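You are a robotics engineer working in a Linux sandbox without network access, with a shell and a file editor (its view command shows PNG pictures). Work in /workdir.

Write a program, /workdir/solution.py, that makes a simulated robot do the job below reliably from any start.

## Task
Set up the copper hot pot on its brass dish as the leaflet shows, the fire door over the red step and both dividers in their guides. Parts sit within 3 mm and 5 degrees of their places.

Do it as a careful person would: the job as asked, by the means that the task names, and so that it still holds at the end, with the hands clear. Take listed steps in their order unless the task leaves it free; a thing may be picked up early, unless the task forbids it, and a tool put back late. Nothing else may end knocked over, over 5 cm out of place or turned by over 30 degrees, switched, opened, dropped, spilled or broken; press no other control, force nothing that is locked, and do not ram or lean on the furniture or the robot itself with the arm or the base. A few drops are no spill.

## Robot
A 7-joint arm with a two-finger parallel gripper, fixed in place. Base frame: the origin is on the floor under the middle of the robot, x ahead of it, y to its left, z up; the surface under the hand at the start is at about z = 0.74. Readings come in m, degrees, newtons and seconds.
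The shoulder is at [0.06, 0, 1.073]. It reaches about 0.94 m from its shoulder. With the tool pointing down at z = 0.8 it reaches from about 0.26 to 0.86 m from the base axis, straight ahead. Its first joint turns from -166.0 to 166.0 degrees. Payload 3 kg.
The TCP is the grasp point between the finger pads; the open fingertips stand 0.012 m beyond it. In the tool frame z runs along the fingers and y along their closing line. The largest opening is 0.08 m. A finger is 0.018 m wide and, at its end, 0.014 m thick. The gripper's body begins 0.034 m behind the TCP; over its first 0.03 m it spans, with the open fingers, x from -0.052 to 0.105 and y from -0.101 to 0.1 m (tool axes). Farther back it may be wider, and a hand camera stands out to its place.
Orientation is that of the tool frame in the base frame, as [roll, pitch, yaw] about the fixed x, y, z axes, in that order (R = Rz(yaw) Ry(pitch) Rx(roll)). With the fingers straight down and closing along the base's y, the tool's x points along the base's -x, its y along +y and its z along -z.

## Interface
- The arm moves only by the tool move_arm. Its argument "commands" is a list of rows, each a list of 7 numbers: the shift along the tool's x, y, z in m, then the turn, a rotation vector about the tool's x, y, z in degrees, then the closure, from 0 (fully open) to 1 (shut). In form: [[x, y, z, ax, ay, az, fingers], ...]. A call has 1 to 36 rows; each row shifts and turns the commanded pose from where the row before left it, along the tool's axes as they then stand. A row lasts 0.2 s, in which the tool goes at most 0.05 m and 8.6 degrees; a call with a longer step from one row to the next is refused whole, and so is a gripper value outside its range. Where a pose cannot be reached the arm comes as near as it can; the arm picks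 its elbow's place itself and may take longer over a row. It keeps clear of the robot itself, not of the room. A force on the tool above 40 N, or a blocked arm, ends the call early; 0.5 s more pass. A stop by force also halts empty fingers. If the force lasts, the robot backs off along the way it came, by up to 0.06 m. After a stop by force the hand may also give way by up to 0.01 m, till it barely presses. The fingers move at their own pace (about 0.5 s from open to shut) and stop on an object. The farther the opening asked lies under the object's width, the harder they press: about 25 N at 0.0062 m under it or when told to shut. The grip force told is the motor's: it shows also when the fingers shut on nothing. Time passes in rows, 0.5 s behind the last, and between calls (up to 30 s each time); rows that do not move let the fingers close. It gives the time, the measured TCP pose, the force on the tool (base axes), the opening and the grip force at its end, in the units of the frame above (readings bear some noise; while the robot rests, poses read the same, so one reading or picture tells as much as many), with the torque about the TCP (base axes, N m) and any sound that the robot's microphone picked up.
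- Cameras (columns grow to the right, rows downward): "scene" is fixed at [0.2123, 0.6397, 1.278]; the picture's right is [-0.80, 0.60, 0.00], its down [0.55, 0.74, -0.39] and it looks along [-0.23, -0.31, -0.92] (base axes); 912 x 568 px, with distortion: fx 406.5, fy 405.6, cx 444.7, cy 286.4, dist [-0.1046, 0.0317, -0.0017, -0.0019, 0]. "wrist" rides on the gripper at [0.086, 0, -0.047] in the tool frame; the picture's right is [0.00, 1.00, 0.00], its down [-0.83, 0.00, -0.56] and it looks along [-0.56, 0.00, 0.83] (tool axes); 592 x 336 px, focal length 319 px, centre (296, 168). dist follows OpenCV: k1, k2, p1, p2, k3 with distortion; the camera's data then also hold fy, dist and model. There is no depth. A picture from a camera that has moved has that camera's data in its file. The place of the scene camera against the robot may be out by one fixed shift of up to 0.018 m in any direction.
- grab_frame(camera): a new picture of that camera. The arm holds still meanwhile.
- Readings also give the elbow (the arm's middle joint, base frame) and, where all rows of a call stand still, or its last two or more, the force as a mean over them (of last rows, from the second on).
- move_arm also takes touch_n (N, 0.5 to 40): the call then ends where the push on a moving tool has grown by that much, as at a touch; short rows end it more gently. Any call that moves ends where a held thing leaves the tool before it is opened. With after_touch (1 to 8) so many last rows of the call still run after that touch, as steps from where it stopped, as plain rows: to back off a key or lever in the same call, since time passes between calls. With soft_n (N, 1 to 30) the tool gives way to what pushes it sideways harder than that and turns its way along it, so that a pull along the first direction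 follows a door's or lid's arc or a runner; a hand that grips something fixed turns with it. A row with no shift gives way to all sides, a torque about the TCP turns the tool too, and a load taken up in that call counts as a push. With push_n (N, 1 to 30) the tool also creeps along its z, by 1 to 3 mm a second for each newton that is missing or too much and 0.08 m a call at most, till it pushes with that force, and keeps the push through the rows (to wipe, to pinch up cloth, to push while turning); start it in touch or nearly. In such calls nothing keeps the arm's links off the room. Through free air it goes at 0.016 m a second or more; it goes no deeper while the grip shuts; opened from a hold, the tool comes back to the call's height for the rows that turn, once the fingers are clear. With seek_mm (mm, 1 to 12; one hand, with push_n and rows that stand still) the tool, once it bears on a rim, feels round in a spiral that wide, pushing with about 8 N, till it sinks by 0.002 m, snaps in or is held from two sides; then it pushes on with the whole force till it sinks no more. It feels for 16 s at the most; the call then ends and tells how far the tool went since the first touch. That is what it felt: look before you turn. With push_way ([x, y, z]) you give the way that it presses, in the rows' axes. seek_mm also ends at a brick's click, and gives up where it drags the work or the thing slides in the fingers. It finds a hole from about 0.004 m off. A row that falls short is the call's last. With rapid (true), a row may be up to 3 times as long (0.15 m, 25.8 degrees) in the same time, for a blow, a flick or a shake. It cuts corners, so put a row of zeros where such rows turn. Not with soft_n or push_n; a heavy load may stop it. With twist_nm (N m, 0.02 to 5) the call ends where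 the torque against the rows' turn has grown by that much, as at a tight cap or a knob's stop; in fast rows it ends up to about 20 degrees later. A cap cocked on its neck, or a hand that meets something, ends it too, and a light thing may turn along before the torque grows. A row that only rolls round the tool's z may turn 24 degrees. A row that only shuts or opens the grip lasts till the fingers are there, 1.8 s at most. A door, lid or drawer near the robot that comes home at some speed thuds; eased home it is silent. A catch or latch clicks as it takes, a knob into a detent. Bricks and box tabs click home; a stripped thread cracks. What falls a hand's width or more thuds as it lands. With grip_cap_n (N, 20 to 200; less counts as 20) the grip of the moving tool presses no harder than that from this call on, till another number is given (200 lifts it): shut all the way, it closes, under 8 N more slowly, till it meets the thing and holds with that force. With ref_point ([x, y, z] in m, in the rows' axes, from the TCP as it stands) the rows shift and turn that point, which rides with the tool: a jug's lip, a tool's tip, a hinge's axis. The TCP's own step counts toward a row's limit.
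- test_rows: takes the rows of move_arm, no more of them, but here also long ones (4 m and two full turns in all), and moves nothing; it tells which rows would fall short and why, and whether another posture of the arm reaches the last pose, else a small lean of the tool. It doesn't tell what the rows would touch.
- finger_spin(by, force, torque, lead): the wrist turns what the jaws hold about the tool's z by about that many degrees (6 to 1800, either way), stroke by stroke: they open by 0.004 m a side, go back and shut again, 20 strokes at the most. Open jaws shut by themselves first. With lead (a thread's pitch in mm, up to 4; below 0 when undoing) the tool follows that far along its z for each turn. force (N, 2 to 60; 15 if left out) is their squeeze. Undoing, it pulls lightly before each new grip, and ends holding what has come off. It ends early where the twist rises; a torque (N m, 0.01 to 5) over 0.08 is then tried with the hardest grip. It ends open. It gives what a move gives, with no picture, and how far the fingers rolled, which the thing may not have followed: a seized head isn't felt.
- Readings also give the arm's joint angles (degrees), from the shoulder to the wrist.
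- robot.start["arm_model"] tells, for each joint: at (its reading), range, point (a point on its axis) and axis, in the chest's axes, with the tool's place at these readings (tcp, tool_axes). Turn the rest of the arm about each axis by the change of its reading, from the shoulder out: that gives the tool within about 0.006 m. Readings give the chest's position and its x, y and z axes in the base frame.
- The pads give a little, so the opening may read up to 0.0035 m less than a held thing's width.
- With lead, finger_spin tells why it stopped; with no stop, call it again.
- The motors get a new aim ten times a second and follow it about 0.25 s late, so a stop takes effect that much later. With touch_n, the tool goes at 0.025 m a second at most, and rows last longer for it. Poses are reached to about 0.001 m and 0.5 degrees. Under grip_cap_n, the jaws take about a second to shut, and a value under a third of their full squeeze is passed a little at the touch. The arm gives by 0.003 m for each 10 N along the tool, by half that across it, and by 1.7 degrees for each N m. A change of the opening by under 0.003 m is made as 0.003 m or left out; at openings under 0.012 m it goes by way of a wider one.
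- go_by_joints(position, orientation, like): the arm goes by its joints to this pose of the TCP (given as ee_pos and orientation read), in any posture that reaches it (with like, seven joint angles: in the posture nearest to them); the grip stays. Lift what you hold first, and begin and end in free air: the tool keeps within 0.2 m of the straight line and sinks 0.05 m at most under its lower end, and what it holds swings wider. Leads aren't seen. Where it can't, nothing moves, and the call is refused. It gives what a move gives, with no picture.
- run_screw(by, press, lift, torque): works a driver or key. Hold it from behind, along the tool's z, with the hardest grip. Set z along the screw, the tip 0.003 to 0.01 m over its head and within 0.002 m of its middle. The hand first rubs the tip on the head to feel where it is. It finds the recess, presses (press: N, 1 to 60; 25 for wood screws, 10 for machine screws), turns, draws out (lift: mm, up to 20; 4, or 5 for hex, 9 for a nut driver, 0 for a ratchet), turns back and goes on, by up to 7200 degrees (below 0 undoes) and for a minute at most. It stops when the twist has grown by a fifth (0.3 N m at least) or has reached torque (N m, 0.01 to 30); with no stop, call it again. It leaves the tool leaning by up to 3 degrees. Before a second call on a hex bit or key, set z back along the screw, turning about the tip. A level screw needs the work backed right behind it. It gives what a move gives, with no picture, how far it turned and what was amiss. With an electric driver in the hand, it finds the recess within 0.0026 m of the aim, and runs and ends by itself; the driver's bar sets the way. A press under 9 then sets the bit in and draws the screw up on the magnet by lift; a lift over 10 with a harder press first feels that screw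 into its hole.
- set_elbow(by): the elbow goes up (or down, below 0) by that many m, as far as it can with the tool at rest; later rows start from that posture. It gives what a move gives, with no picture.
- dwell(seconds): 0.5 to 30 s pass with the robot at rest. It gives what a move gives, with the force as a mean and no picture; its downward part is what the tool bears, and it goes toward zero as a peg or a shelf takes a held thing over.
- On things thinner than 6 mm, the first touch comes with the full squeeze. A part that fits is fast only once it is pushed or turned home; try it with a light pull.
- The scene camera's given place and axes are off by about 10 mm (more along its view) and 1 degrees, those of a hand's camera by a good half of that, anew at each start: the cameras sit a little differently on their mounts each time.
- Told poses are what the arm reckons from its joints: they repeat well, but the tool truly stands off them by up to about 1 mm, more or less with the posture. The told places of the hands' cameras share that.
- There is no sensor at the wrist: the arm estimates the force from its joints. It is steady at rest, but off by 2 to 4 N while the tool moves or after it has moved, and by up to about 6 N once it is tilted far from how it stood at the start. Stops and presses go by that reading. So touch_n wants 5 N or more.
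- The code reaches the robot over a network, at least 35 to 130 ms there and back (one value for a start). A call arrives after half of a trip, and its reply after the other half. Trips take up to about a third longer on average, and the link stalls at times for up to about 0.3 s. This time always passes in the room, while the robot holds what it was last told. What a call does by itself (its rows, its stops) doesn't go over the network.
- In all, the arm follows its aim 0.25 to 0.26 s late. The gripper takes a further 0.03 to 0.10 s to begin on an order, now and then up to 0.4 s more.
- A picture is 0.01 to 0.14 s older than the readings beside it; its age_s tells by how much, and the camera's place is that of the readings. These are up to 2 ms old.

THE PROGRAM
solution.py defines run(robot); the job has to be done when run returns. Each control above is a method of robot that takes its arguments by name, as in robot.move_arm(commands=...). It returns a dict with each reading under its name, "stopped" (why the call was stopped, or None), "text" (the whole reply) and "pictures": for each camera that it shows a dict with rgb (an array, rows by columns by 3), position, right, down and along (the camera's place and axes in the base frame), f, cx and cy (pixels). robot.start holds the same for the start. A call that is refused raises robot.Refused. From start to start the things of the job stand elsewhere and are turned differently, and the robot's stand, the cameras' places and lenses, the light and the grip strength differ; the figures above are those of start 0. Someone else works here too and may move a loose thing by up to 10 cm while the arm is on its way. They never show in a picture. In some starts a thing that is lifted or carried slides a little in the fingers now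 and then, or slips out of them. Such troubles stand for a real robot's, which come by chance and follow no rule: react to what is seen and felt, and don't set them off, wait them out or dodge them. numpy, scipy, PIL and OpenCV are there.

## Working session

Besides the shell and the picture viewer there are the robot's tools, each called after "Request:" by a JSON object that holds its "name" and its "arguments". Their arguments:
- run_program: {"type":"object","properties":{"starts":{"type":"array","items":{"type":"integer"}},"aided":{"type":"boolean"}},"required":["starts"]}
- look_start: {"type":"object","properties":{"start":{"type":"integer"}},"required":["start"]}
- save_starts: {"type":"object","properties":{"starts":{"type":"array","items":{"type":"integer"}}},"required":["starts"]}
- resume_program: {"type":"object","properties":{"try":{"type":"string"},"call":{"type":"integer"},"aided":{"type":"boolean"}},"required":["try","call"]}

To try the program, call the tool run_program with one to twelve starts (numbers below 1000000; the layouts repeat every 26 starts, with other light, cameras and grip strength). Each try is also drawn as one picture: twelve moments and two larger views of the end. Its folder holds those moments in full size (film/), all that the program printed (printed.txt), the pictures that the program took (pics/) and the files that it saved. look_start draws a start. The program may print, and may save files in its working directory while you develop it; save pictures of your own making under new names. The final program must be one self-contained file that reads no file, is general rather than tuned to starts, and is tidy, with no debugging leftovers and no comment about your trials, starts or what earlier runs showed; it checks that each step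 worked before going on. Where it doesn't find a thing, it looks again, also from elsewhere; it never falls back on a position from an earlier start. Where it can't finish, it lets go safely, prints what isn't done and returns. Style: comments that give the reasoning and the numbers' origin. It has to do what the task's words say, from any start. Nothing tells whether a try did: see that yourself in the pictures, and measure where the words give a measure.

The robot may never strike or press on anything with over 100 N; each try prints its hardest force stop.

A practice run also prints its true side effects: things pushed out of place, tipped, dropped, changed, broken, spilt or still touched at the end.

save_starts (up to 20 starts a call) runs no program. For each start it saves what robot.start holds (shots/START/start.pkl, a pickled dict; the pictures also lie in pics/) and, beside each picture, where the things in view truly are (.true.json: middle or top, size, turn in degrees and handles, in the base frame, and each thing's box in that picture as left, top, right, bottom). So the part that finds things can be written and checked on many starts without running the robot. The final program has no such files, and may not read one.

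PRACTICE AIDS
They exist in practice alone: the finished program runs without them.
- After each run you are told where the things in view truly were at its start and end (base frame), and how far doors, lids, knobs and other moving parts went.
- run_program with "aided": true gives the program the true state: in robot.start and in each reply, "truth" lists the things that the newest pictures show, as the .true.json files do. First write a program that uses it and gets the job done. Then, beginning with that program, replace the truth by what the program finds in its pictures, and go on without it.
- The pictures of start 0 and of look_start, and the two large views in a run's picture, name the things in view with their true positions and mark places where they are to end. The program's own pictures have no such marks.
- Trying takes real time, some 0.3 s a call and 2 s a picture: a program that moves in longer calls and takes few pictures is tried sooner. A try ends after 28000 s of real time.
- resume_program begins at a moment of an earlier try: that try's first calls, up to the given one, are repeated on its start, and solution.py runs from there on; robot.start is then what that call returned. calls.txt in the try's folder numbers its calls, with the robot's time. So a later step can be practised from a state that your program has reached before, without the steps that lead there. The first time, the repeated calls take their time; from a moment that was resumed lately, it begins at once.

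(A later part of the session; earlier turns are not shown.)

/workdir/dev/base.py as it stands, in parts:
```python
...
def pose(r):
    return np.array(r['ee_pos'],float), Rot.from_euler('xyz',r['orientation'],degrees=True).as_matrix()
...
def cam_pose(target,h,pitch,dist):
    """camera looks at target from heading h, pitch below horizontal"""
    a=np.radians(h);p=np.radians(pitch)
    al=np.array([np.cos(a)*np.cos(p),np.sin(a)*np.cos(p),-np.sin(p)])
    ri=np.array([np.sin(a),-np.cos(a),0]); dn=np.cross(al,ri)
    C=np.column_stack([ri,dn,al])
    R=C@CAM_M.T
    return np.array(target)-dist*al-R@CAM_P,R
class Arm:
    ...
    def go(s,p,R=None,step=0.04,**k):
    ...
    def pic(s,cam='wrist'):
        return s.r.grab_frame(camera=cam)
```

Request:
{"name": "run_program", "arguments": {"starts": [25], "aided": true}}

```text
start 25: the program ran to its end; ended at 135 s after 141 calls; force stops 0; side effects: none; picture: runs/005_start25/film.png
truly, at the start (base frame, m): fuel holder middle [0.083, 0.561, 0.763], turned -45.0 degrees; fuel block middle [0.138, 0.506, 0.766], turned -45.0 degrees; burner ring middle [0.196, 0.448, 0.765], turned -45.0 degrees; fire stand middle [-0.008, 0.638, 0.783], turned -138.0 degrees; copper pot middle [0.131, 0.757, 0.803], turned 130.0 degrees; broth divider middle [0.39, 0.26, 0.774], turned -45.0 degrees; broth divider middle [0.447, 0.204, 0.774], turned -45.0 degrees; ring lid middle [0.527, 0.358, 0.77], turned -30.0 degrees; flue pipe middle [0.359, 0.309, 0.783], turned -114.0 degrees; damper cap middle [0.423, 0.126, 0.759], turned 55.0 degrees; bamboo board middle [0.309, 0.504, 0.752], turned -45.0 degrees; brass dish middle [0.341, 0.536, 0.76], turned -45.0 degrees
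truly, at the end (base frame, m): fuel holder middle [0.083, 0.561, 0.763], turned -45.0 degrees; fuel block middle [0.138, 0.506, 0.766], turned -45.0 degrees; burner ring middle [0.196, 0.448, 0.765], turned -45.0 degrees; fire stand middle [-0.008, 0.638, 0.783], turned -138.0 degrees; copper pot middle [0.131, 0.757, 0.803], turned 130.0 degrees; broth divider middle [0.39, 0.26, 0.774], turned -45.0 degrees; broth divider middle [0.447, 0.204, 0.774], turned -45.0 degrees; ring lid middle [0.527, 0.358, 0.77], turned -30.0 degrees; flue pipe middle [0.359, 0.309, 0.783], turned -114.0 degrees; damper cap middle [0.423, 0.126, 0.759], turned 55.0 degrees; yellow t-shirt middle [0.797, 0.286, 0.752], its own corners (two of the hem, then the upper outer ends) [[0.659, 0.248, 0.742], [0.666, 0.259, 0.752], [0.788, 0.262, 0.756], [0.802, 0.254, 0.745]], the middle of its top edge [0.779, 0.166, 0.749], 25% lying open; brass dish middle [0.341, 0.536, 0.76], turned -45.0 degrees; bamboo board middle [0.309, 0.504, 0.752], turned -45.0 degrees
942279833517 56 0.16 [84.1, -20.8, -38.0, 173.7, 162.1, 40.5, -8.7]
err [-0.0254  0.0745  0.1181]
37 flue pipe 45.942279833517 30 0.19 [84.1, -20.7, -37.8, 173.7, 162.1, 40.5, -8.6]
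err [-0.0022  0.0986 -0.004 ]
38 flue pipe 45.942279833517 56 0.28 [84.1, -20.7, -37.8, 173.7, 162.1, 40.5, -8.6]
39 flue pipe 135.942279833517 56 0.28 [54.7, 36.9, -52.2, 117.4, 62.6, 111.3, 16.3]
40 flue pipe 135.942279833517 88 0.16 [91.6, 26.1, -63.0, 138.3, 65.4, 67.8, 24.5]
41 flue pipe 135.942279833517 56 0.28 [55.6, 37.3, -53.2, 117.5, 63.0, 111.6, 16.1]
err [0.0842 0.0589 0.0166]
err [0.0075 0.0223 0.0855]
42 damper cap 19.14226819146627 56 0.16 [74.3, -37.6, -87.2, 173.0, 120.9, 31.2, -12.4]
err [0.0306 0.0261 0.0881]
43 damper cap 19.14226819146627 30 0.19 [79.2, -42.8, -105.2, 173.9, 122.2, 37.5, -28.1]
err [ 0.0626  0.0372 -0.0339]
44 damper cap 19.14226819146627 56 0.28 [79.2, -42.8, -105.0, 173.8, 122.3, 37.4, -28.0]
45 damper cap 109.14226819146627 56 0.28 [101.8, -39.4, -122.9, 129.1, 20.1, 74.5, 43.1]
46 damper cap 109.14226819146627 88 0.16 [113.9, -24.2, -116.6, 150.5, 21.4, 34.3, 49.6]
47 damper cap 109.14226819146627 56 0.28 [101.8, -39.3, -122.9, 129.2, 20.4, 74.4, 43.1]
err [ 0.0696 -0.0602  0.0093]
err [-0.0004 -0.0547  0.0716]
48 broth divider 27.795139624835336 56 0.16 [72.4, -25.5, -80.6, 172.7, 126.5, 41.1, -6.3]
err [ 0.0172 -0.0223  0.054 ]
49 broth divider 27.795139624835336 30 0.19 [104.3, -36.9, -125.7, 172.3, 127.8, 61.7, -31.2]
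err [ 0.0469 -0.007  -0.0682]
50 broth divider 27.795139624835336 56 0.28 [104.2, -36.8, -125.5, 172.3, 127.9, 61.6, -31.0]
51 broth divider 117.79513962483534 56 0.28 [123.3, -37.0, -130.5, 121.2, 27.7, 77.6, 42.4]
52 broth divider 117.79513962483534 88 0.16 [137.7, -22.1, -127.4, 141.6, 27.7, 39.6, 48.3]
53 broth divider 117.79513962483534 56 0.28 [123.9, -36.4, -131.2, 121.3, 28.0, 77.8, 41.9]
err [ 0.0096 -0.0161  0.0027]
err [-0.0179 -0.0366  0.0539]
54 ring lid 37.47360377555511 56 0.23 [156.9, 11.2, -121.5, 163.5, 164.0, 48.6, 17.0]
err [ 0.0262 -0.0042  0.0971]
55 ring lid 37.47360377555511 30 0.26 [164.0, 8.2, -130.0, 163.5, 164.2, 49.1, 13.1]
err [ 0.0048 -0.0209  0.01  ]
56 ring lid 37.47360377555511 56 0.28 [163.9, 8.2, -130.0, 163.5, 164.1, 49.1, 13.1]
57 ring lid 127.47360377555512 56 0.28 [149.2, -58.4, -129.6, 91.4, 19.4, 78.8, 57.9]
58 ring lid 127.47360377555512 88 0.23 [152.1, -40.6, -122.8, 113.2, 2.9, 50.9, 74.8]
59 ring lid 127.47360377555512 56 0.28 [144.2, -64.1, -122.2, 91.9, 11.3, 77.0, 62.8]
```

```bash
cd /workdir && sed -i 's/ri=np.array(\[np.sin(a),-np.cos(a),0\])/ri=-np.array([np.sin(a),-np.cos(a),0])/' dev/base.py
cat dev/base.py > solution.py; cat >> solution.py <<'E'
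def run(robot):
    a=Arm(robot)
    T={}
    def upd(r):
        for t in r.get('truth',[]):
            T[t['name']]=t
    upd(robot.start)
    log=[]
    def shot(name,c,h,pitch,dist):
        p,R=cam_pose(c,h,pitch,dist)
        a.go(p,R); f=a.pic(); upd(f)
        log.append(dict(name=name,pic=f['pictures']['wrist'],ee=pose(a.last),truth=f['truth']))
    a.go(a.p+[0,0,0.05])
    for name in ['brass dish','fuel holder','fuel block','burner ring','fire stand','copper pot','flue pipe','damper cap','broth divider','ring lid']:
        c=np.array(T[name]['centre'])
        h0=np.degrees(np.arctan2(c[1],c[0]-0.06))
        big=name in ('brass dish','copper pot','ring lid')
        d=0.24 if big else 0.2 if name=='fire stand' else 0.17
        p,R=cam_pose(c,h0,56,0.3); a.go([a.p[0],a.p[1],max(a.p[2],0.95)]); a.go(p,R)
        shot(name,c,h0,56,d)
        shot(name,c,h0,35,d+0.04)
        p,R=cam_pose(c,h0,56,0.28); a.go(p,R)
        shot(name,c,h0+90,56,0.26)
        shot(name,c,h0+90,88,d)
        shot(name,c,h0+170,60,d+0.01)
        p,R=cam_pose(c,h0+90,56,0.28); a.go(p,R)
    pickle.dump(log,open('log.pkl','wb'))
E
```

```text
(no output)
```

Request:
{"name": "run_program", "arguments": {"starts": [25], "aided": true}}

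```text
start 25: the program ran to its end; ended at 194 s after 141 calls; force stops 0; side effects: none; picture: runs/006_start25/film.png
truly, at the start (base frame, m): fuel holder middle [0.083, 0.561, 0.763], turned -45.0 degrees; fuel block middle [0.138, 0.506, 0.766], turned -45.0 degrees; burner ring middle [0.196, 0.448, 0.765], turned -45.0 degrees; fire stand middle [-0.008, 0.638, 0.783], turned -138.0 degrees; copper pot middle [0.131, 0.757, 0.803], turned 130.0 degrees; broth divider middle [0.39, 0.26, 0.774], turned -45.0 degrees; broth divider middle [0.447, 0.204, 0.774], turned -45.0 degrees; ring lid middle [0.527, 0.358, 0.77], turned -30.0 degrees; flue pipe middle [0.359, 0.309, 0.783], turned -114.0 degrees; damper cap middle [0.423, 0.126, 0.759], turned 55.0 degrees; bamboo board middle [0.309, 0.504, 0.752], turned -45.0 degrees; brass dish middle [0.341, 0.536, 0.76], turned -45.0 degrees
truly, at the end (base frame, m): fuel holder middle [0.083, 0.561, 0.763], turned -45.0 degrees; fuel block middle [0.143, 0.587, 0.766], turned -43.0 degrees; burner ring middle [0.196, 0.448, 0.765], turned -45.0 degrees; fire stand middle [-0.008, 0.638, 0.783], turned -138.0 degrees; copper pot middle [0.131, 0.757, 0.803], turned 130.0 degrees; broth divider middle [0.39, 0.26, 0.774], turned -45.0 degrees; broth divider middle [0.447, 0.204, 0.774], turned -45.0 degrees; ring lid middle [0.527, 0.358, 0.77], turned -30.0 degrees; flue pipe middle [0.359, 0.309, 0.783], turned -114.0 degrees; damper cap middle [0.423, 0.126, 0.759], turned 55.0 degrees; yellow t-shirt middle [0.797, 0.286, 0.752], its own corners (two of the hem, then the upper outer ends) [[0.659, 0.248, 0.742], [0.666, 0.259, 0.752], [0.788, 0.262, 0.756], [0.802, 0.254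, 0.745]], the middle of its top edge [0.779, 0.166, 0.749], 25% lying open; brass dish middle [0.341, 0.536, 0.76], turned -45.0 degrees; bamboo board middle [0.309, 0.504, 0.752], turned -45.0 degrees
err [-0.0033 -0.0014 -0.0581]
```

```bash
cd /workdir && ls runs/006_start25; cat > dev/crop.py <<'E'
import pickle,cv2,numpy as np,sys
log=pickle.load(open(sys.argv[1],'rb'))
names=sys.argv[2].split(',')
rows=[]
for n in names:
    ims=[]
    for e in log:
        if n in e['name']:
            im=e['pic']['rgb'][::-1,::-1,::-1]
            w={'dish':168,'pot':168,'lid':168,'stand':130}.get(n,85)
            im=im[168-w:168+w,296-w:296+w]
            ims.append(cv2.resize(im,(390,390),interpolation=cv2.INTER_CUBIC))
    rows.append(np.hstack(ims))
cv2.imwrite('/tmp/a.png',np.vstack(rows))
E
python3 dev/crop.py runs/006_start25/log.pkl dish,holder,ring\ ,stand 2>/dev/null || python3 dev/crop.py runs/006_start25/log.pkl dish,holder,burner,stand
```

```text
calls.txt
film
film.png
log.pkl
pics
printed.txt
solution.py
```

```bash
cd /workdir && python3 dev/crop.py runs/006_start25/log.pkl dish,holder,burner,stand; cp /tmp/a.png /tmp/b.png;  python3 dev/crop.py runs/006_start25/log.pkl pot,flue,cap,divider,lid
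```

```text
(no output)
```

View /tmp/b.png

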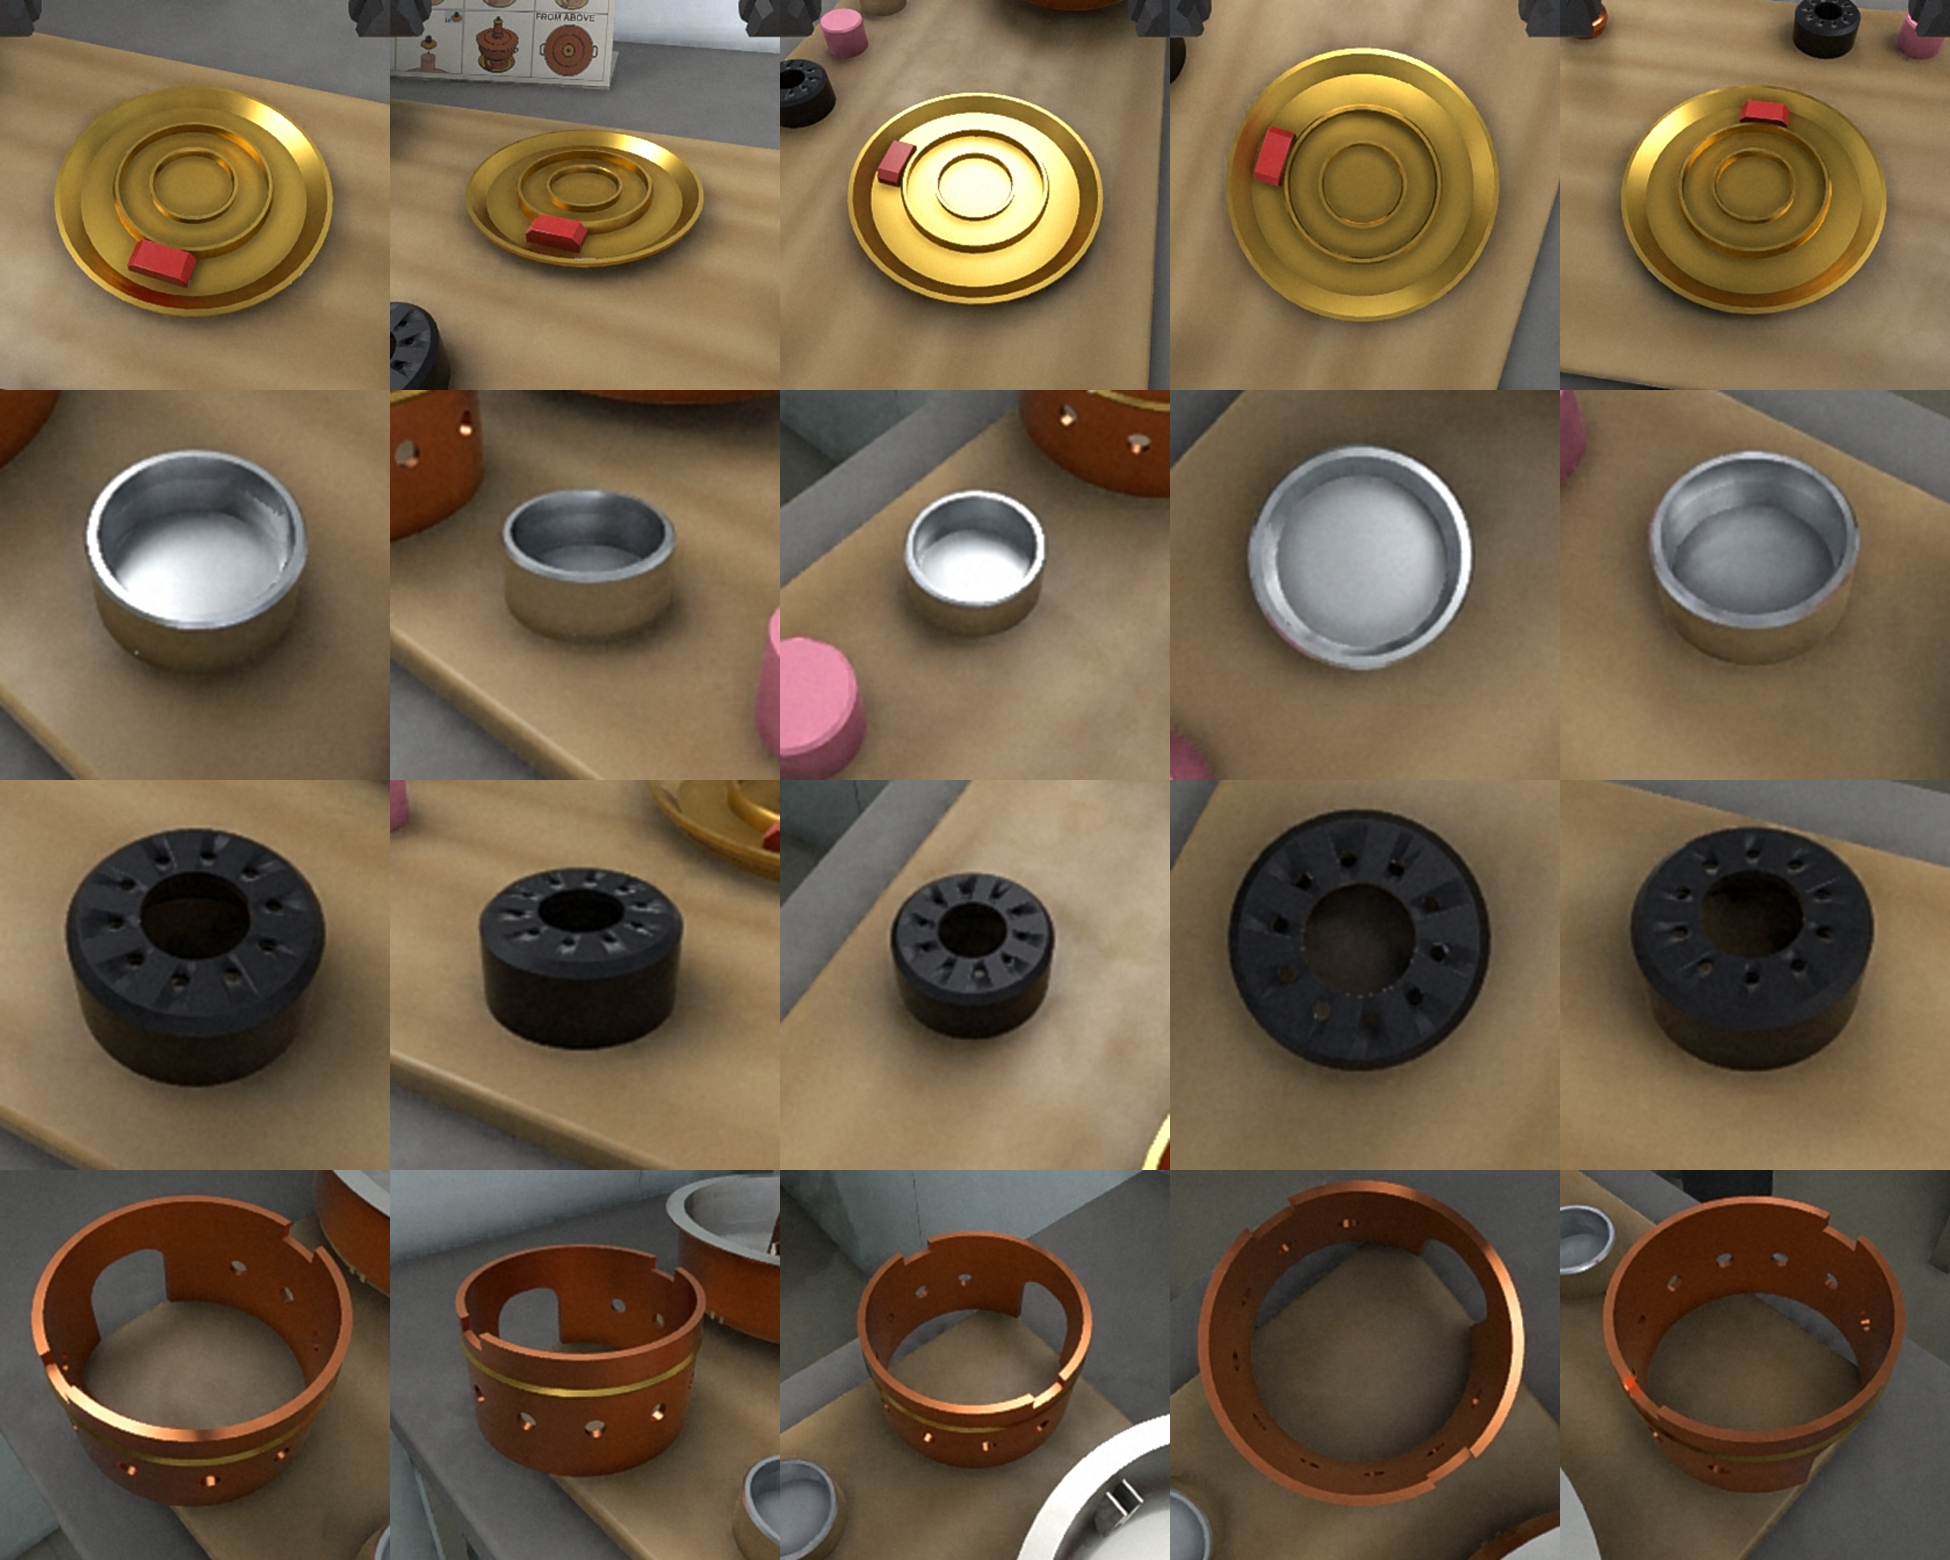

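View /tmp/a.png

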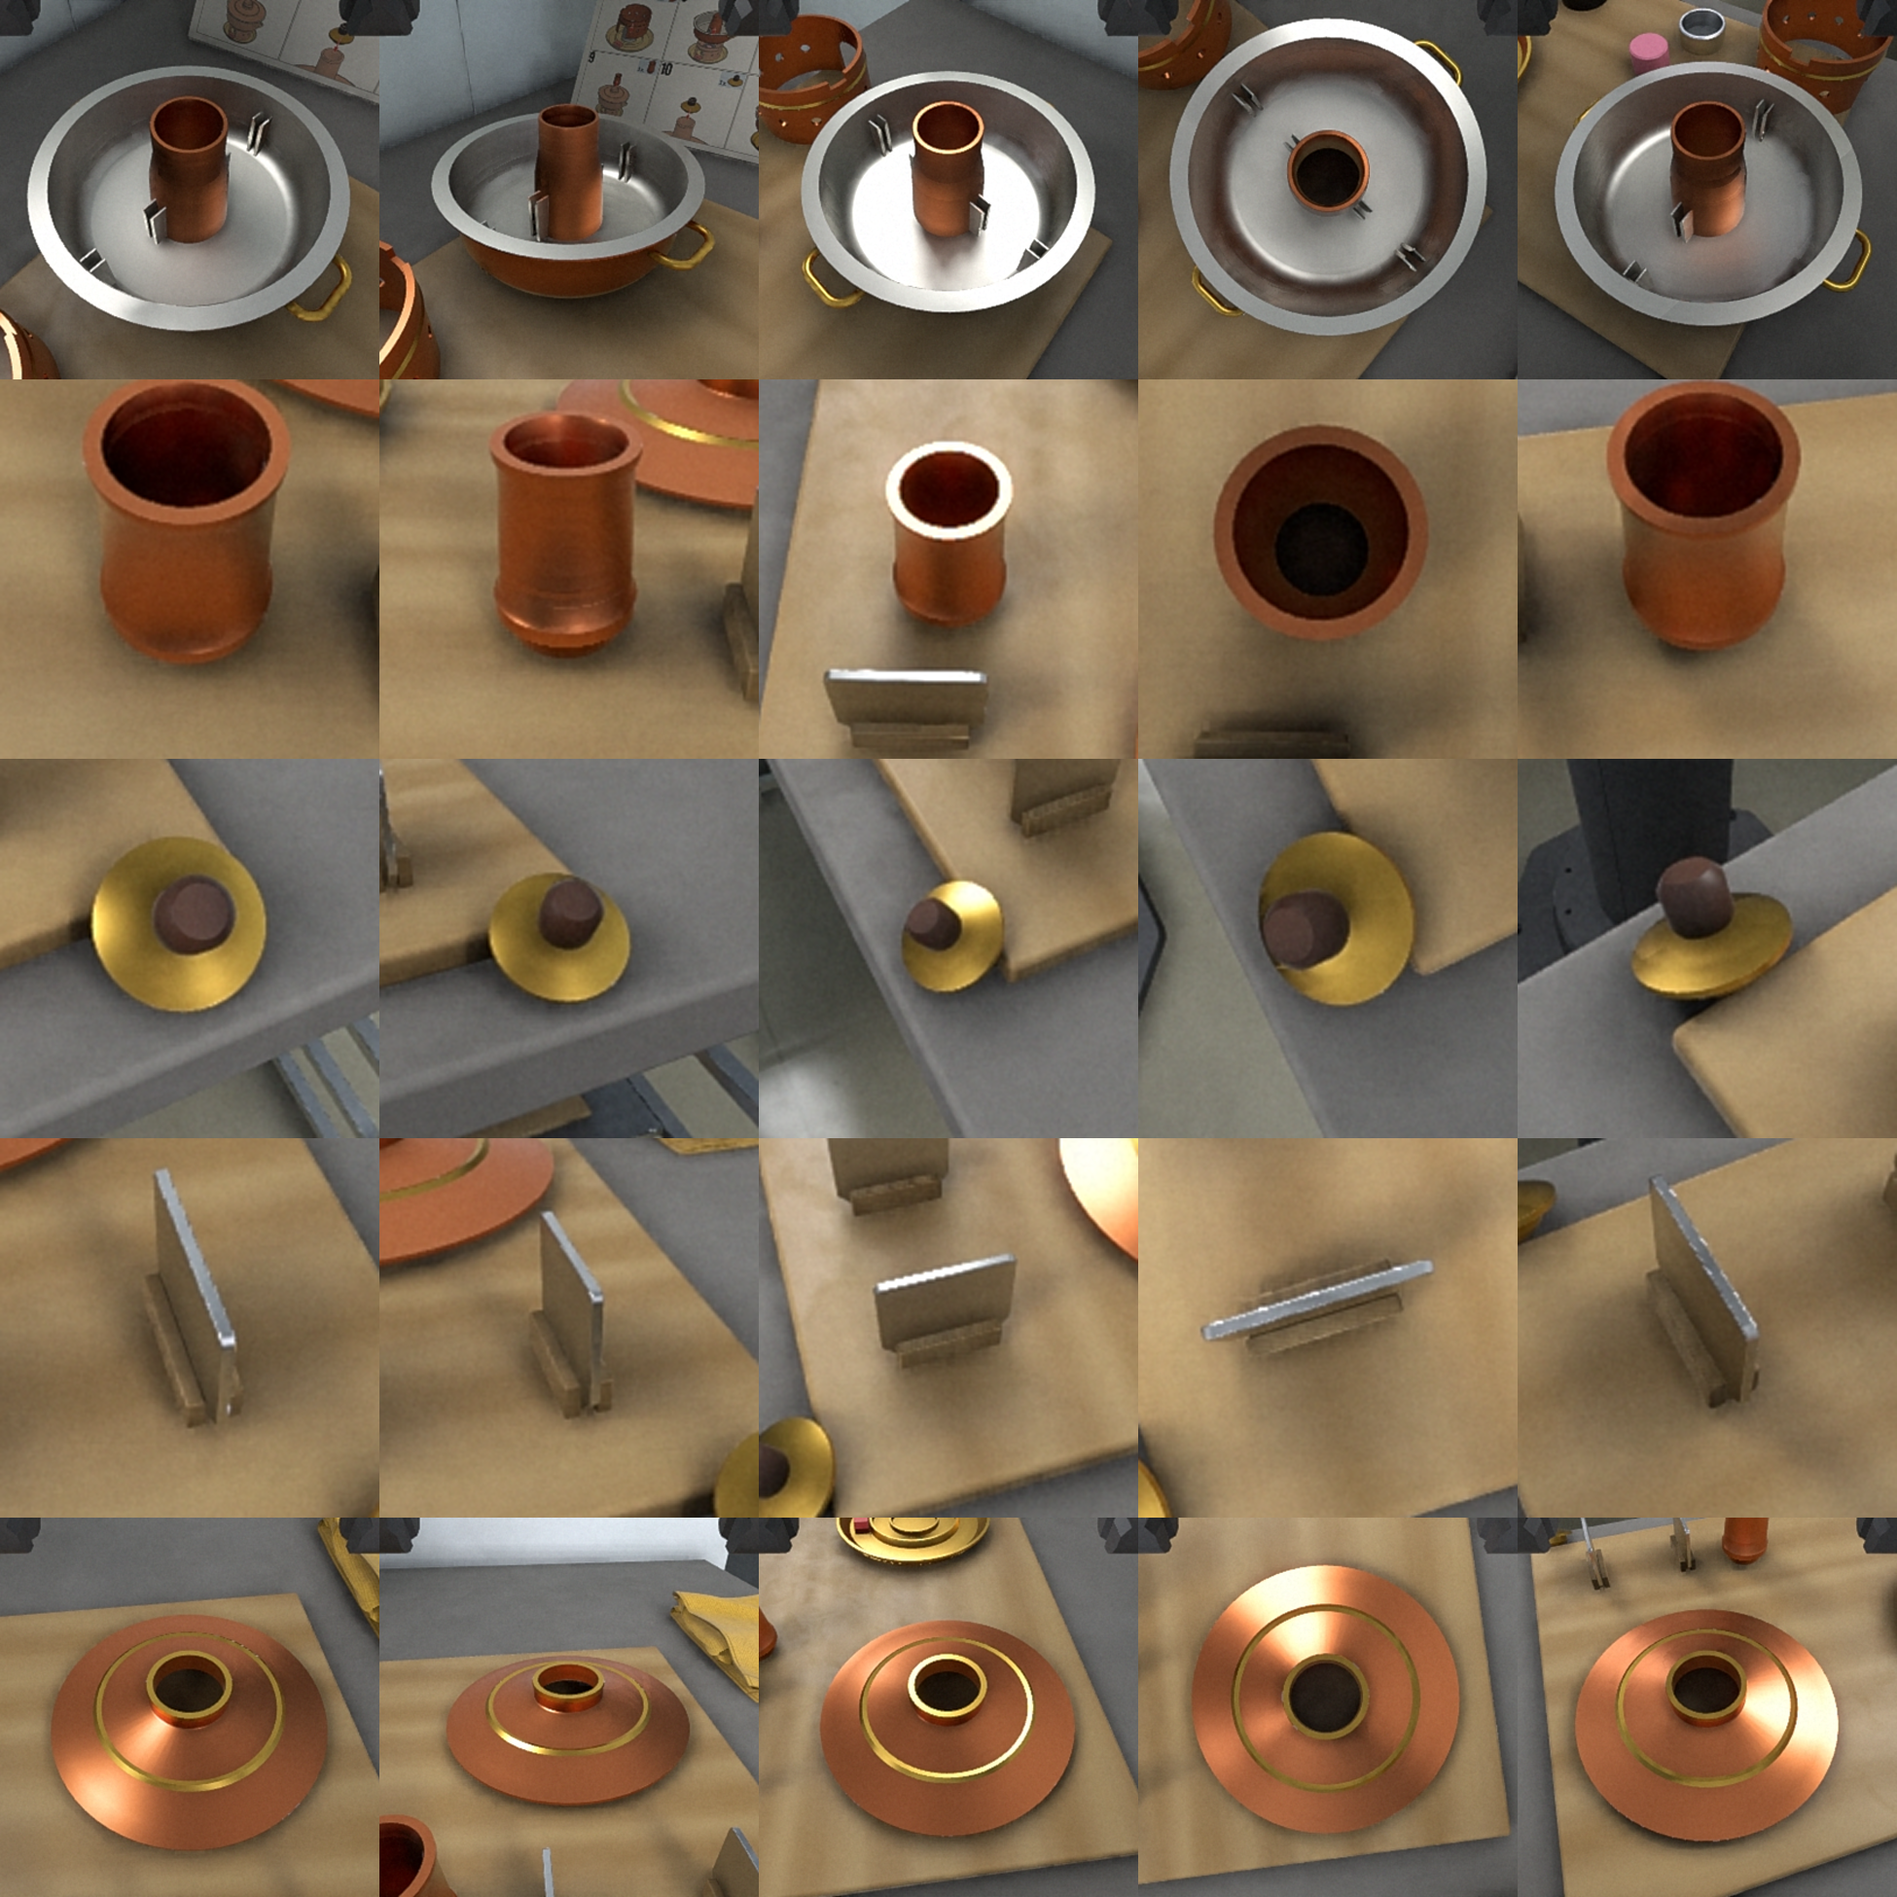

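```bash
cd /workdir && cat > dev/geo.py <<'E'
import numpy as np, cv2, pickle
from scipy.spatial.transform import Rotation as Rot
from scipy.optimize import least_squares
from scipy.ndimage import map_coordinates
class V:
    def __init__(s,pic):
        s.rgb=pic['rgb']; s.p0=np.array(pic['position'],float)
        M=np.column_stack([pic['right'],pic['down'],pic['along']]); u,_,vt=np.linalg.svd(M); s.R0=u@vt
        s.f=pic['f']; s.c=np.array([pic['cx'],pic['cy']])-0.5
        lab=cv2.cvtColor(s.rgb.astype(np.float32)/255,cv2.COLOR_RGB2Lab); s.lab=cv2.GaussianBlur(lab,(0,0),0.6)
    def cam(s,e):
        return s.p0+s.R0@e[:3], s.R0@Rot.from_rotvec(e[3:6]).as_matrix()
    def proj(s,P,e):
        p,R=s.cam(e); q=(P-p)@R
        return q[...,:2]/q[...,2:]*s.f*(1+(e[6] if len(e)>6 else 0))+s.c
    def samp(s,uv):
        uv=uv.astype(np.float32); sh=uv.shape[:-1]; uv=uv.reshape(-1,sh[-1],2)
        return cv2.remap(s.lab,uv[...,0],uv[...,1],cv2.INTER_CUBIC,borderMode=cv2.BORDER_REPLICATE).reshape(*sh,3)
    def edges(s,uv,n,w):
        t=np.arange(-w,w+.01,0.25)
        L=s.samp(uv[:,None]+n[:,None]*(t[None,:,None]+.5))-s.samp(uv[:,None]+n[:,None]*(t[None,:,None]-.5))
        g=np.linalg.norm(L,axis=2)
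        pk=(g[:,1:-1]>=g[:,:-2])&(g[:,1:-1]>g[:,2:])
        sc=np.where(pk,np.minimum(g[:,1:-1],12)*np.exp(-(t[1:-1]/w)**2*1.5),0)
        i=sc.argmax(1)+1; k=np.arange(len(uv))
        a,b,c=g[k,i-1],g[k,i],g[k,i+1]
        d=t[i]+0.125*(a-c)/np.minimum(a-2*b+c,-1e-6)
        ok=(sc.max(1)>2)&(uv[:,0]>3)&(uv[:,0]<588)&(uv[:,1]>3)&(uv[:,1]<332)
        return d,ok
def circ(c,r,z,a): return np.column_stack([c[0]+r*np.cos(a),c[1]+r*np.sin(a),z+0*a])
E
cat > dev/cal0.py <<'E'
import sys; sys.path.insert(0,'dev')
from geo import *
log=pickle.load(open('runs/006_start25/log.pkl','rb'))
objs={'brass dish':([.341,.536],[(.085,.764)]),'copper pot':([.131,.757],[(.097,.812),(.086,.812)]),'ring lid':([.527,.358],[(.092,.758)]),'fuel holder':([.083,.561],[(.0235,.774)])}
x=[0]*7; idx={}
for n,(c,cs) in objs.items():
    idx[n]=len(x); x+=c
    for r,z in cs: x+=[r,z]
x=np.array(x,float); views=[(e['name'],V(e['pic'])) for e in log if e['name'] in objs]
a=np.linspace(0,2*np.pi,90,endpoint=False)
for it,w in enumerate([14,12,10,8,6,5,4,3,2,2,1.5,1.5]):
    obs=[]
    for n,v in views:
        i=idx[n]
        if w>5 and n=='fuel holder': continue
        for k in range(len(objs[n][1])):
            P=circ(x[i:i+2],x[i+2+2*k],x[i+3+2*k],a); uv=v.proj(P,x[:7]); t=np.roll(uv,-1,0)-np.roll(uv,1,0); t/=np.linalg.norm(t,axis=1)[:,None]
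            nn=np.column_stack([t[:,1],-t[:,0]]); d,ok=v.edges(uv,nn,w)
            obs.append((v,i,k,a[ok],(uv+nn*d[:,None])[ok],nn[ok]))
    x0=x.copy()
    def res(x): return np.concatenate([((v.proj(circ(x[i:i+2],x[i+2+2*k],x[i+3+2*k],aa),x[:7])-q)*nn).sum(1) for v,i,k,aa,q,nn in obs]+[(x-x0)*100,[x[6]*(1e4 if w>2 else 10)]])
    s=least_squares(res,x,loss='cauchy',f_scale=max(.3,w/5),x_scale=1e-3); x=s.x
    print(w,np.round(x[:3]*1000,1),np.round(np.degrees(x[3:6]),2),round(x[6],4),np.median(abs(s.fun)).round(2))
for n in objs: print(n,np.round(x[idx[n]:idx[n]+2+2*len(objs[n][1])]*1000,1))
np.save('/tmp/e25.npy',x[:7])
ims=[]
for n,v in views[::2][:8]:
    im=v.rgb[...,::-1].copy(); i=idx[n]
    for k in range(len(objs[n][1])):
        for u in v.proj(circ(x[i:i+2],x[i+2+2*k],x[i+3+2*k],a),x[:7]): cv2.circle(im,(int(round(u[0])),int(round(u[1]))),0,(255,0,0))
    ims.append(im[:,100:492])
cv2.imwrite('/tmp/a.png',np.vstack([np.hstack(ims[:4]),np.hstack(ims[4:8])]))
E
python3 dev/cal0.py
```

```text
14 [-1.7 -8.7 12.6] [-0.58  0.35 -0.65] 0.0 1.01
12 [-1.8 -6.2  9.9] [ 0.12  0.36 -0.61] -0.0 0.37
10 [-1.6 -5.   6.3] [ 0.44  0.31 -0.55] 0.0 0.25
8 [-1.5 -4.9  4.9] [ 0.49  0.29 -0.54] 0.0 0.22
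6 [-1.4 -4.8  4.5] [ 0.5   0.27 -0.54] 0.0 0.21
5 [-0.7 -4.7  3.5] [ 0.52  0.12 -0.4 ] 0.0 0.24
4 [-0.6 -4.9  3.5] [ 0.49  0.1  -0.38] -0.0 0.23
3 [-0.5 -5.   3.4] [ 0.46  0.08 -0.37] -0.0 0.21
2 [-0.4 -5.   3.2] [ 0.47  0.06 -0.35] -0.0068 0.2
2 [-0.4 -5.   3. ] [ 0.46  0.05 -0.36] -0.0078 0.2
1.5 [-0.3 -5.   2.9] [ 0.46  0.04 -0.34] -0.0081 0.19
1.5 [-0.3 -5.   2.9] [ 0.46  0.04 -0.34] -0.0089 0.19
brass dish [340.7 536.2  86.1 765.4]
copper pot [130.9 757.7  98.2 815.4  86.7 815.3]
ring lid [526.7 358.4  93.  758.8]
fuel holder [ 82.8 561.1  23.4 773.2]
```

```bash
cd /workdir && sed -i 's/(1e4 if w>2 else 10)/1e5/' dev/cal0.py && python3 dev/cal0.py | tail -5 && cat > dev/rz.py <<'E'
import sys; sys.path.insert(0,'dev')
from geo import *
import matplotlib; matplotlib.use('Agg'); import matplotlib.pyplot as plt
E
python3 -c "import matplotlib; print(matplotlib.__version__)"; python3 -c "import mujoco" ; pip list 2>/dev/null | head -40
```

```text
1.5 [-0.3 -5.   3.3] [ 0.46  0.05 -0.34] -0.0 0.19
brass dish [340.7 536.2  85.3 765.1]
copper pot [130.9 757.8  97.3 815.1  85.9 815. ]
ring lid [526.7 358.4  92.1 758.7]
fuel holder [ 82.8 561.1  23.1 773. ]Traceback (most recent call last):
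  File "<string>", line 1, in <module>
    import matplotlib; print(matplotlib.__version__)
    ^^^^^^^^^^^^^^^^^
ModuleNotFoundError: No module named 'matplotlib'
```

```bash
cd /workdir && cat > dev/rz.py <<'E'
import sys; sys.path.insert(0,'dev')
from geo import *
from scipy.ndimage import maximum_filter
log=pickle.load(open('runs/006_start25/log.pkl','rb')); e=np.load('/tmp/e25.npy')
objs={'brass dish':([.3407,.5362],.09,.025),'copper pot':([.1309,.7578],.1,.11),'ring lid':([.5267,.3584],.095,.042),'fuel holder':([.0828,.5611],.03,.028),'burner ring':([.1958,.448],.032,.032),'fire stand':([-.008,.638],.06,.068),'flue pipe':([.359,.309],.026,.068)}
a=np.linspace(0,2*np.pi,72,endpoint=False)
def energy(views,c,rs,zs):
    E=np.zeros((len(zs),len(rs)))
    for v in views:
        for j,z in enumerate(zs):
            P=np.stack([circ(c,r,z+.752,a) for r in rs]); uv=v.proj(P,e); t=np.roll(uv,-1,1)-np.roll(uv,1,1); t/=np.linalg.norm(t,axis=2)[...,None]+1e-9
            n=np.stack([t[...,1],-t[...,0]],-1)
            g=np.linalg.norm(v.samp(uv+.5*n)-v.samp(uv-.5*n),axis=2)
            E[j]+=(g/(g+6)).mean(1)
    return E/len(views)
for n,(c,R,H) in objs.items():
    views=[V(x['pic']) for x in log if x['name']==n]
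    rs=np.arange(0.004,R,0.00025); zs=np.arange(-0.003,H,0.00025)
    E=energy(views,c,rs,zs)
    m=(E==maximum_filter(E,size=(13,7)))
    pk=sorted([(E[j,i],rs[i],zs[j]) for j,i in zip(*np.nonzero(m))],reverse=True)[:12]
    print(n,' '.join('(%.1f,%.1f:%.2f)'%(r*1000,z*1000,s) for s,r,z in pk))
E
python3 dev/rz.py
```

```text
brass dish (85.3,13.3:0.65) (47.0,11.8:0.60) (82.0,13.5:0.60) (26.5,7.5:0.59) (49.0,10.0:0.57) (72.3,3.5:0.56) (26.5,2.0:0.54) (25.3,3.0:0.53) (49.5,0.3:0.51) (28.5,5.3:0.51) (46.8,4.3:0.50) (51.8,5.8:0.49)
copper pot (18.5,101.0:0.74) (97.3,63.0:0.74) (86.0,63.0:0.70) (20.8,101.0:0.67) (28.5,12.0:0.39) (26.3,50.0:0.38) (25.0,3.5:0.38) (26.0,55.5:0.37) (26.0,53.0:0.37) (25.5,58.5:0.37) (21.5,83.0:0.37) (22.5,74.5:0.35)
ring lid (22.3,35.0:0.78) (26.3,35.0:0.68) (57.0,17.3:0.63) (62.8,15.8:0.61) (92.0,6.8:0.60) (60.0,18.3:0.57) (23.8,18.8:0.54) (27.5,27.3:0.49) (18.3,27.3:0.39) (4.0,-3.0:0.33) (13.8,13.0:0.30) (5.0,0.5:0.29)
fuel holder (23.8,20.0:0.66) (21.3,21.3:0.62) (16.5,5.5:0.34) (19.3,10.5:0.34) (20.3,3.3:0.34) (25.8,7.3:0.33) (26.0,5.3:0.33) (23.3,-2.0:0.33) (20.8,-2.8:0.32) (24.5,0.8:0.32) (25.8,-3.0:0.30) (27.3,-1.5:0.28)
burner ring (27.8,22.0:0.61) (11.8,25.0:0.51) (25.0,25.0:0.47) (28.0,-0.2:0.37) (29.8,4.0:0.33) (20.3,30.5:0.29) (15.0,30.3:0.26) (11.5,31.8:0.24) (17.5,29.5:0.24) (15.3,20.3:0.24) (19.5,15.3:0.24) (15.3,25.3:0.24)
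fire stand (52.0,60.8:0.62) (55.8,61.0:0.61) (59.0,51.3:0.34) (53.0,-3.0:0.34) (56.3,48.5:0.34) (57.0,45.3:0.33) (46.0,7.3:0.25) (43.8,10.3:0.25) (41.8,12.5:0.25) (44.5,37.8:0.25) (46.5,65.5:0.25) (45.0,34.8:0.24)
flue pipe (16.3,62.3:0.64) (20.3,62.0:0.51) (21.0,8.0:0.36) (21.8,13.5:0.35) (13.5,58.0:0.34) (7.5,50.0:0.27) (11.5,50.0:0.26) (11.8,67.0:0.26) (24.0,4.0:0.26) (4.0,38.0:0.25) (13.5,-3.0:0.25) (12.8,-0.5:0.24)
```

```bash
cd /workdir && cat > dev/rect.py <<'E'
import sys; sys.path.insert(0,'dev')
from geo import *
log=pickle.load(open('runs/006_start25/log.pkl','rb')); e=np.load('/tmp/e25.npy')
Z=.752-.0009
def rect(v,fn,us,vs,grid=10):
    U,W=np.meshgrid(us,vs); uv=v.proj(fn(U,W),e).astype(np.float32)
    im=cv2.remap(v.rgb[...,::-1],uv[...,0],uv[...,1],cv2.INTER_CUBIC); im=np.clip((im/255.)**.7*255,0,255).astype(np.uint8)
    for g in range(-400,400,grid):
        if us.min()<=g<=us.max():
            i=int(abs(us-g).argmin()); im[::6,i]=(255,255,0); cv2.putText(im,str(g),(i-8,10),0,.33,(0,255,255))
        if vs.min()<=g<=vs.max():
            j=int(abs(vs-g).argmin()); im[j,::6]=(255,255,0); cv2.putText(im,str(g),(0,j),0,.33,(0,255,255))
    return im
def frame(c,yaw):
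    R=Rot.from_euler('z',yaw,degrees=True).as_matrix()
    return lambda x,y,z: np.stack(np.broadcast_arrays(x,y,z),-1)/1000@R.T+[c[0],c[1],Z]
def vs(n): return [V(x['pic']) for x in log if x['name']==n]
def tile(rows):
    W=max(sum(i.shape[1] for i in r) for r in rows)
    out=[]
    for r in rows:
        H=max(i.shape[0] for i in r); im=np.hstack([np.pad(i,((0,H-i.shape[0]),(0,0),(0,0))) for i in r]); out.append(np.pad(im,((0,3),(0,W-im.shape[1]),(0,0))))
    cv2.imwrite('/tmp/a.png',np.vstack(out))
if __name__=='__main__':
    F=frame([-.008,.638],-138); S=vs('fire stand')
    cyl=lambda r:(lambda A,H:F(r*np.cos(np.radians(A)),r*np.sin(np.radians(A)),H))
    r1=[rect(S[0],cyl(51.7),np.arange(-130,30,.2),np.arange(68,-4,-.2)),rect(S[1],cyl(55.5),np.arange(0,200,.2),np.arange(68,-4,-.2))]
    F=frame([.3407,.5362],-45); D=vs('brass dish')
    r2=[rect(D[3],lambda X,Y:F(X,Y,17),np.arange(-25,25,.15),np.arange(-35,-85,-.15)),rect(D[4],lambda X,Y:F(X,Y,17),np.arange(-25,25,.15),np.arange(-35,-85,-.15)),rect(D[1],lambda X,H:F(X,-70,H),np.arange(-25,25,.15),np.arange(40,-10,-.15))]
    F=frame([.1309,.7578],130); P=vs('copper pot')
    r3=[rect(P[3],lambda X,Y:F(X,Y,32),np.arange(-125,125,.4),np.arange(100,-100,-.4),20),rect(P[2],lambda Y,H:F(0,Y,H),np.arange(-100,100,.2),np.arange(105,-5,-.2))]
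    tile([r1,r2,r3])
E
python3 dev/rect.py
```

```text
(no output)
```

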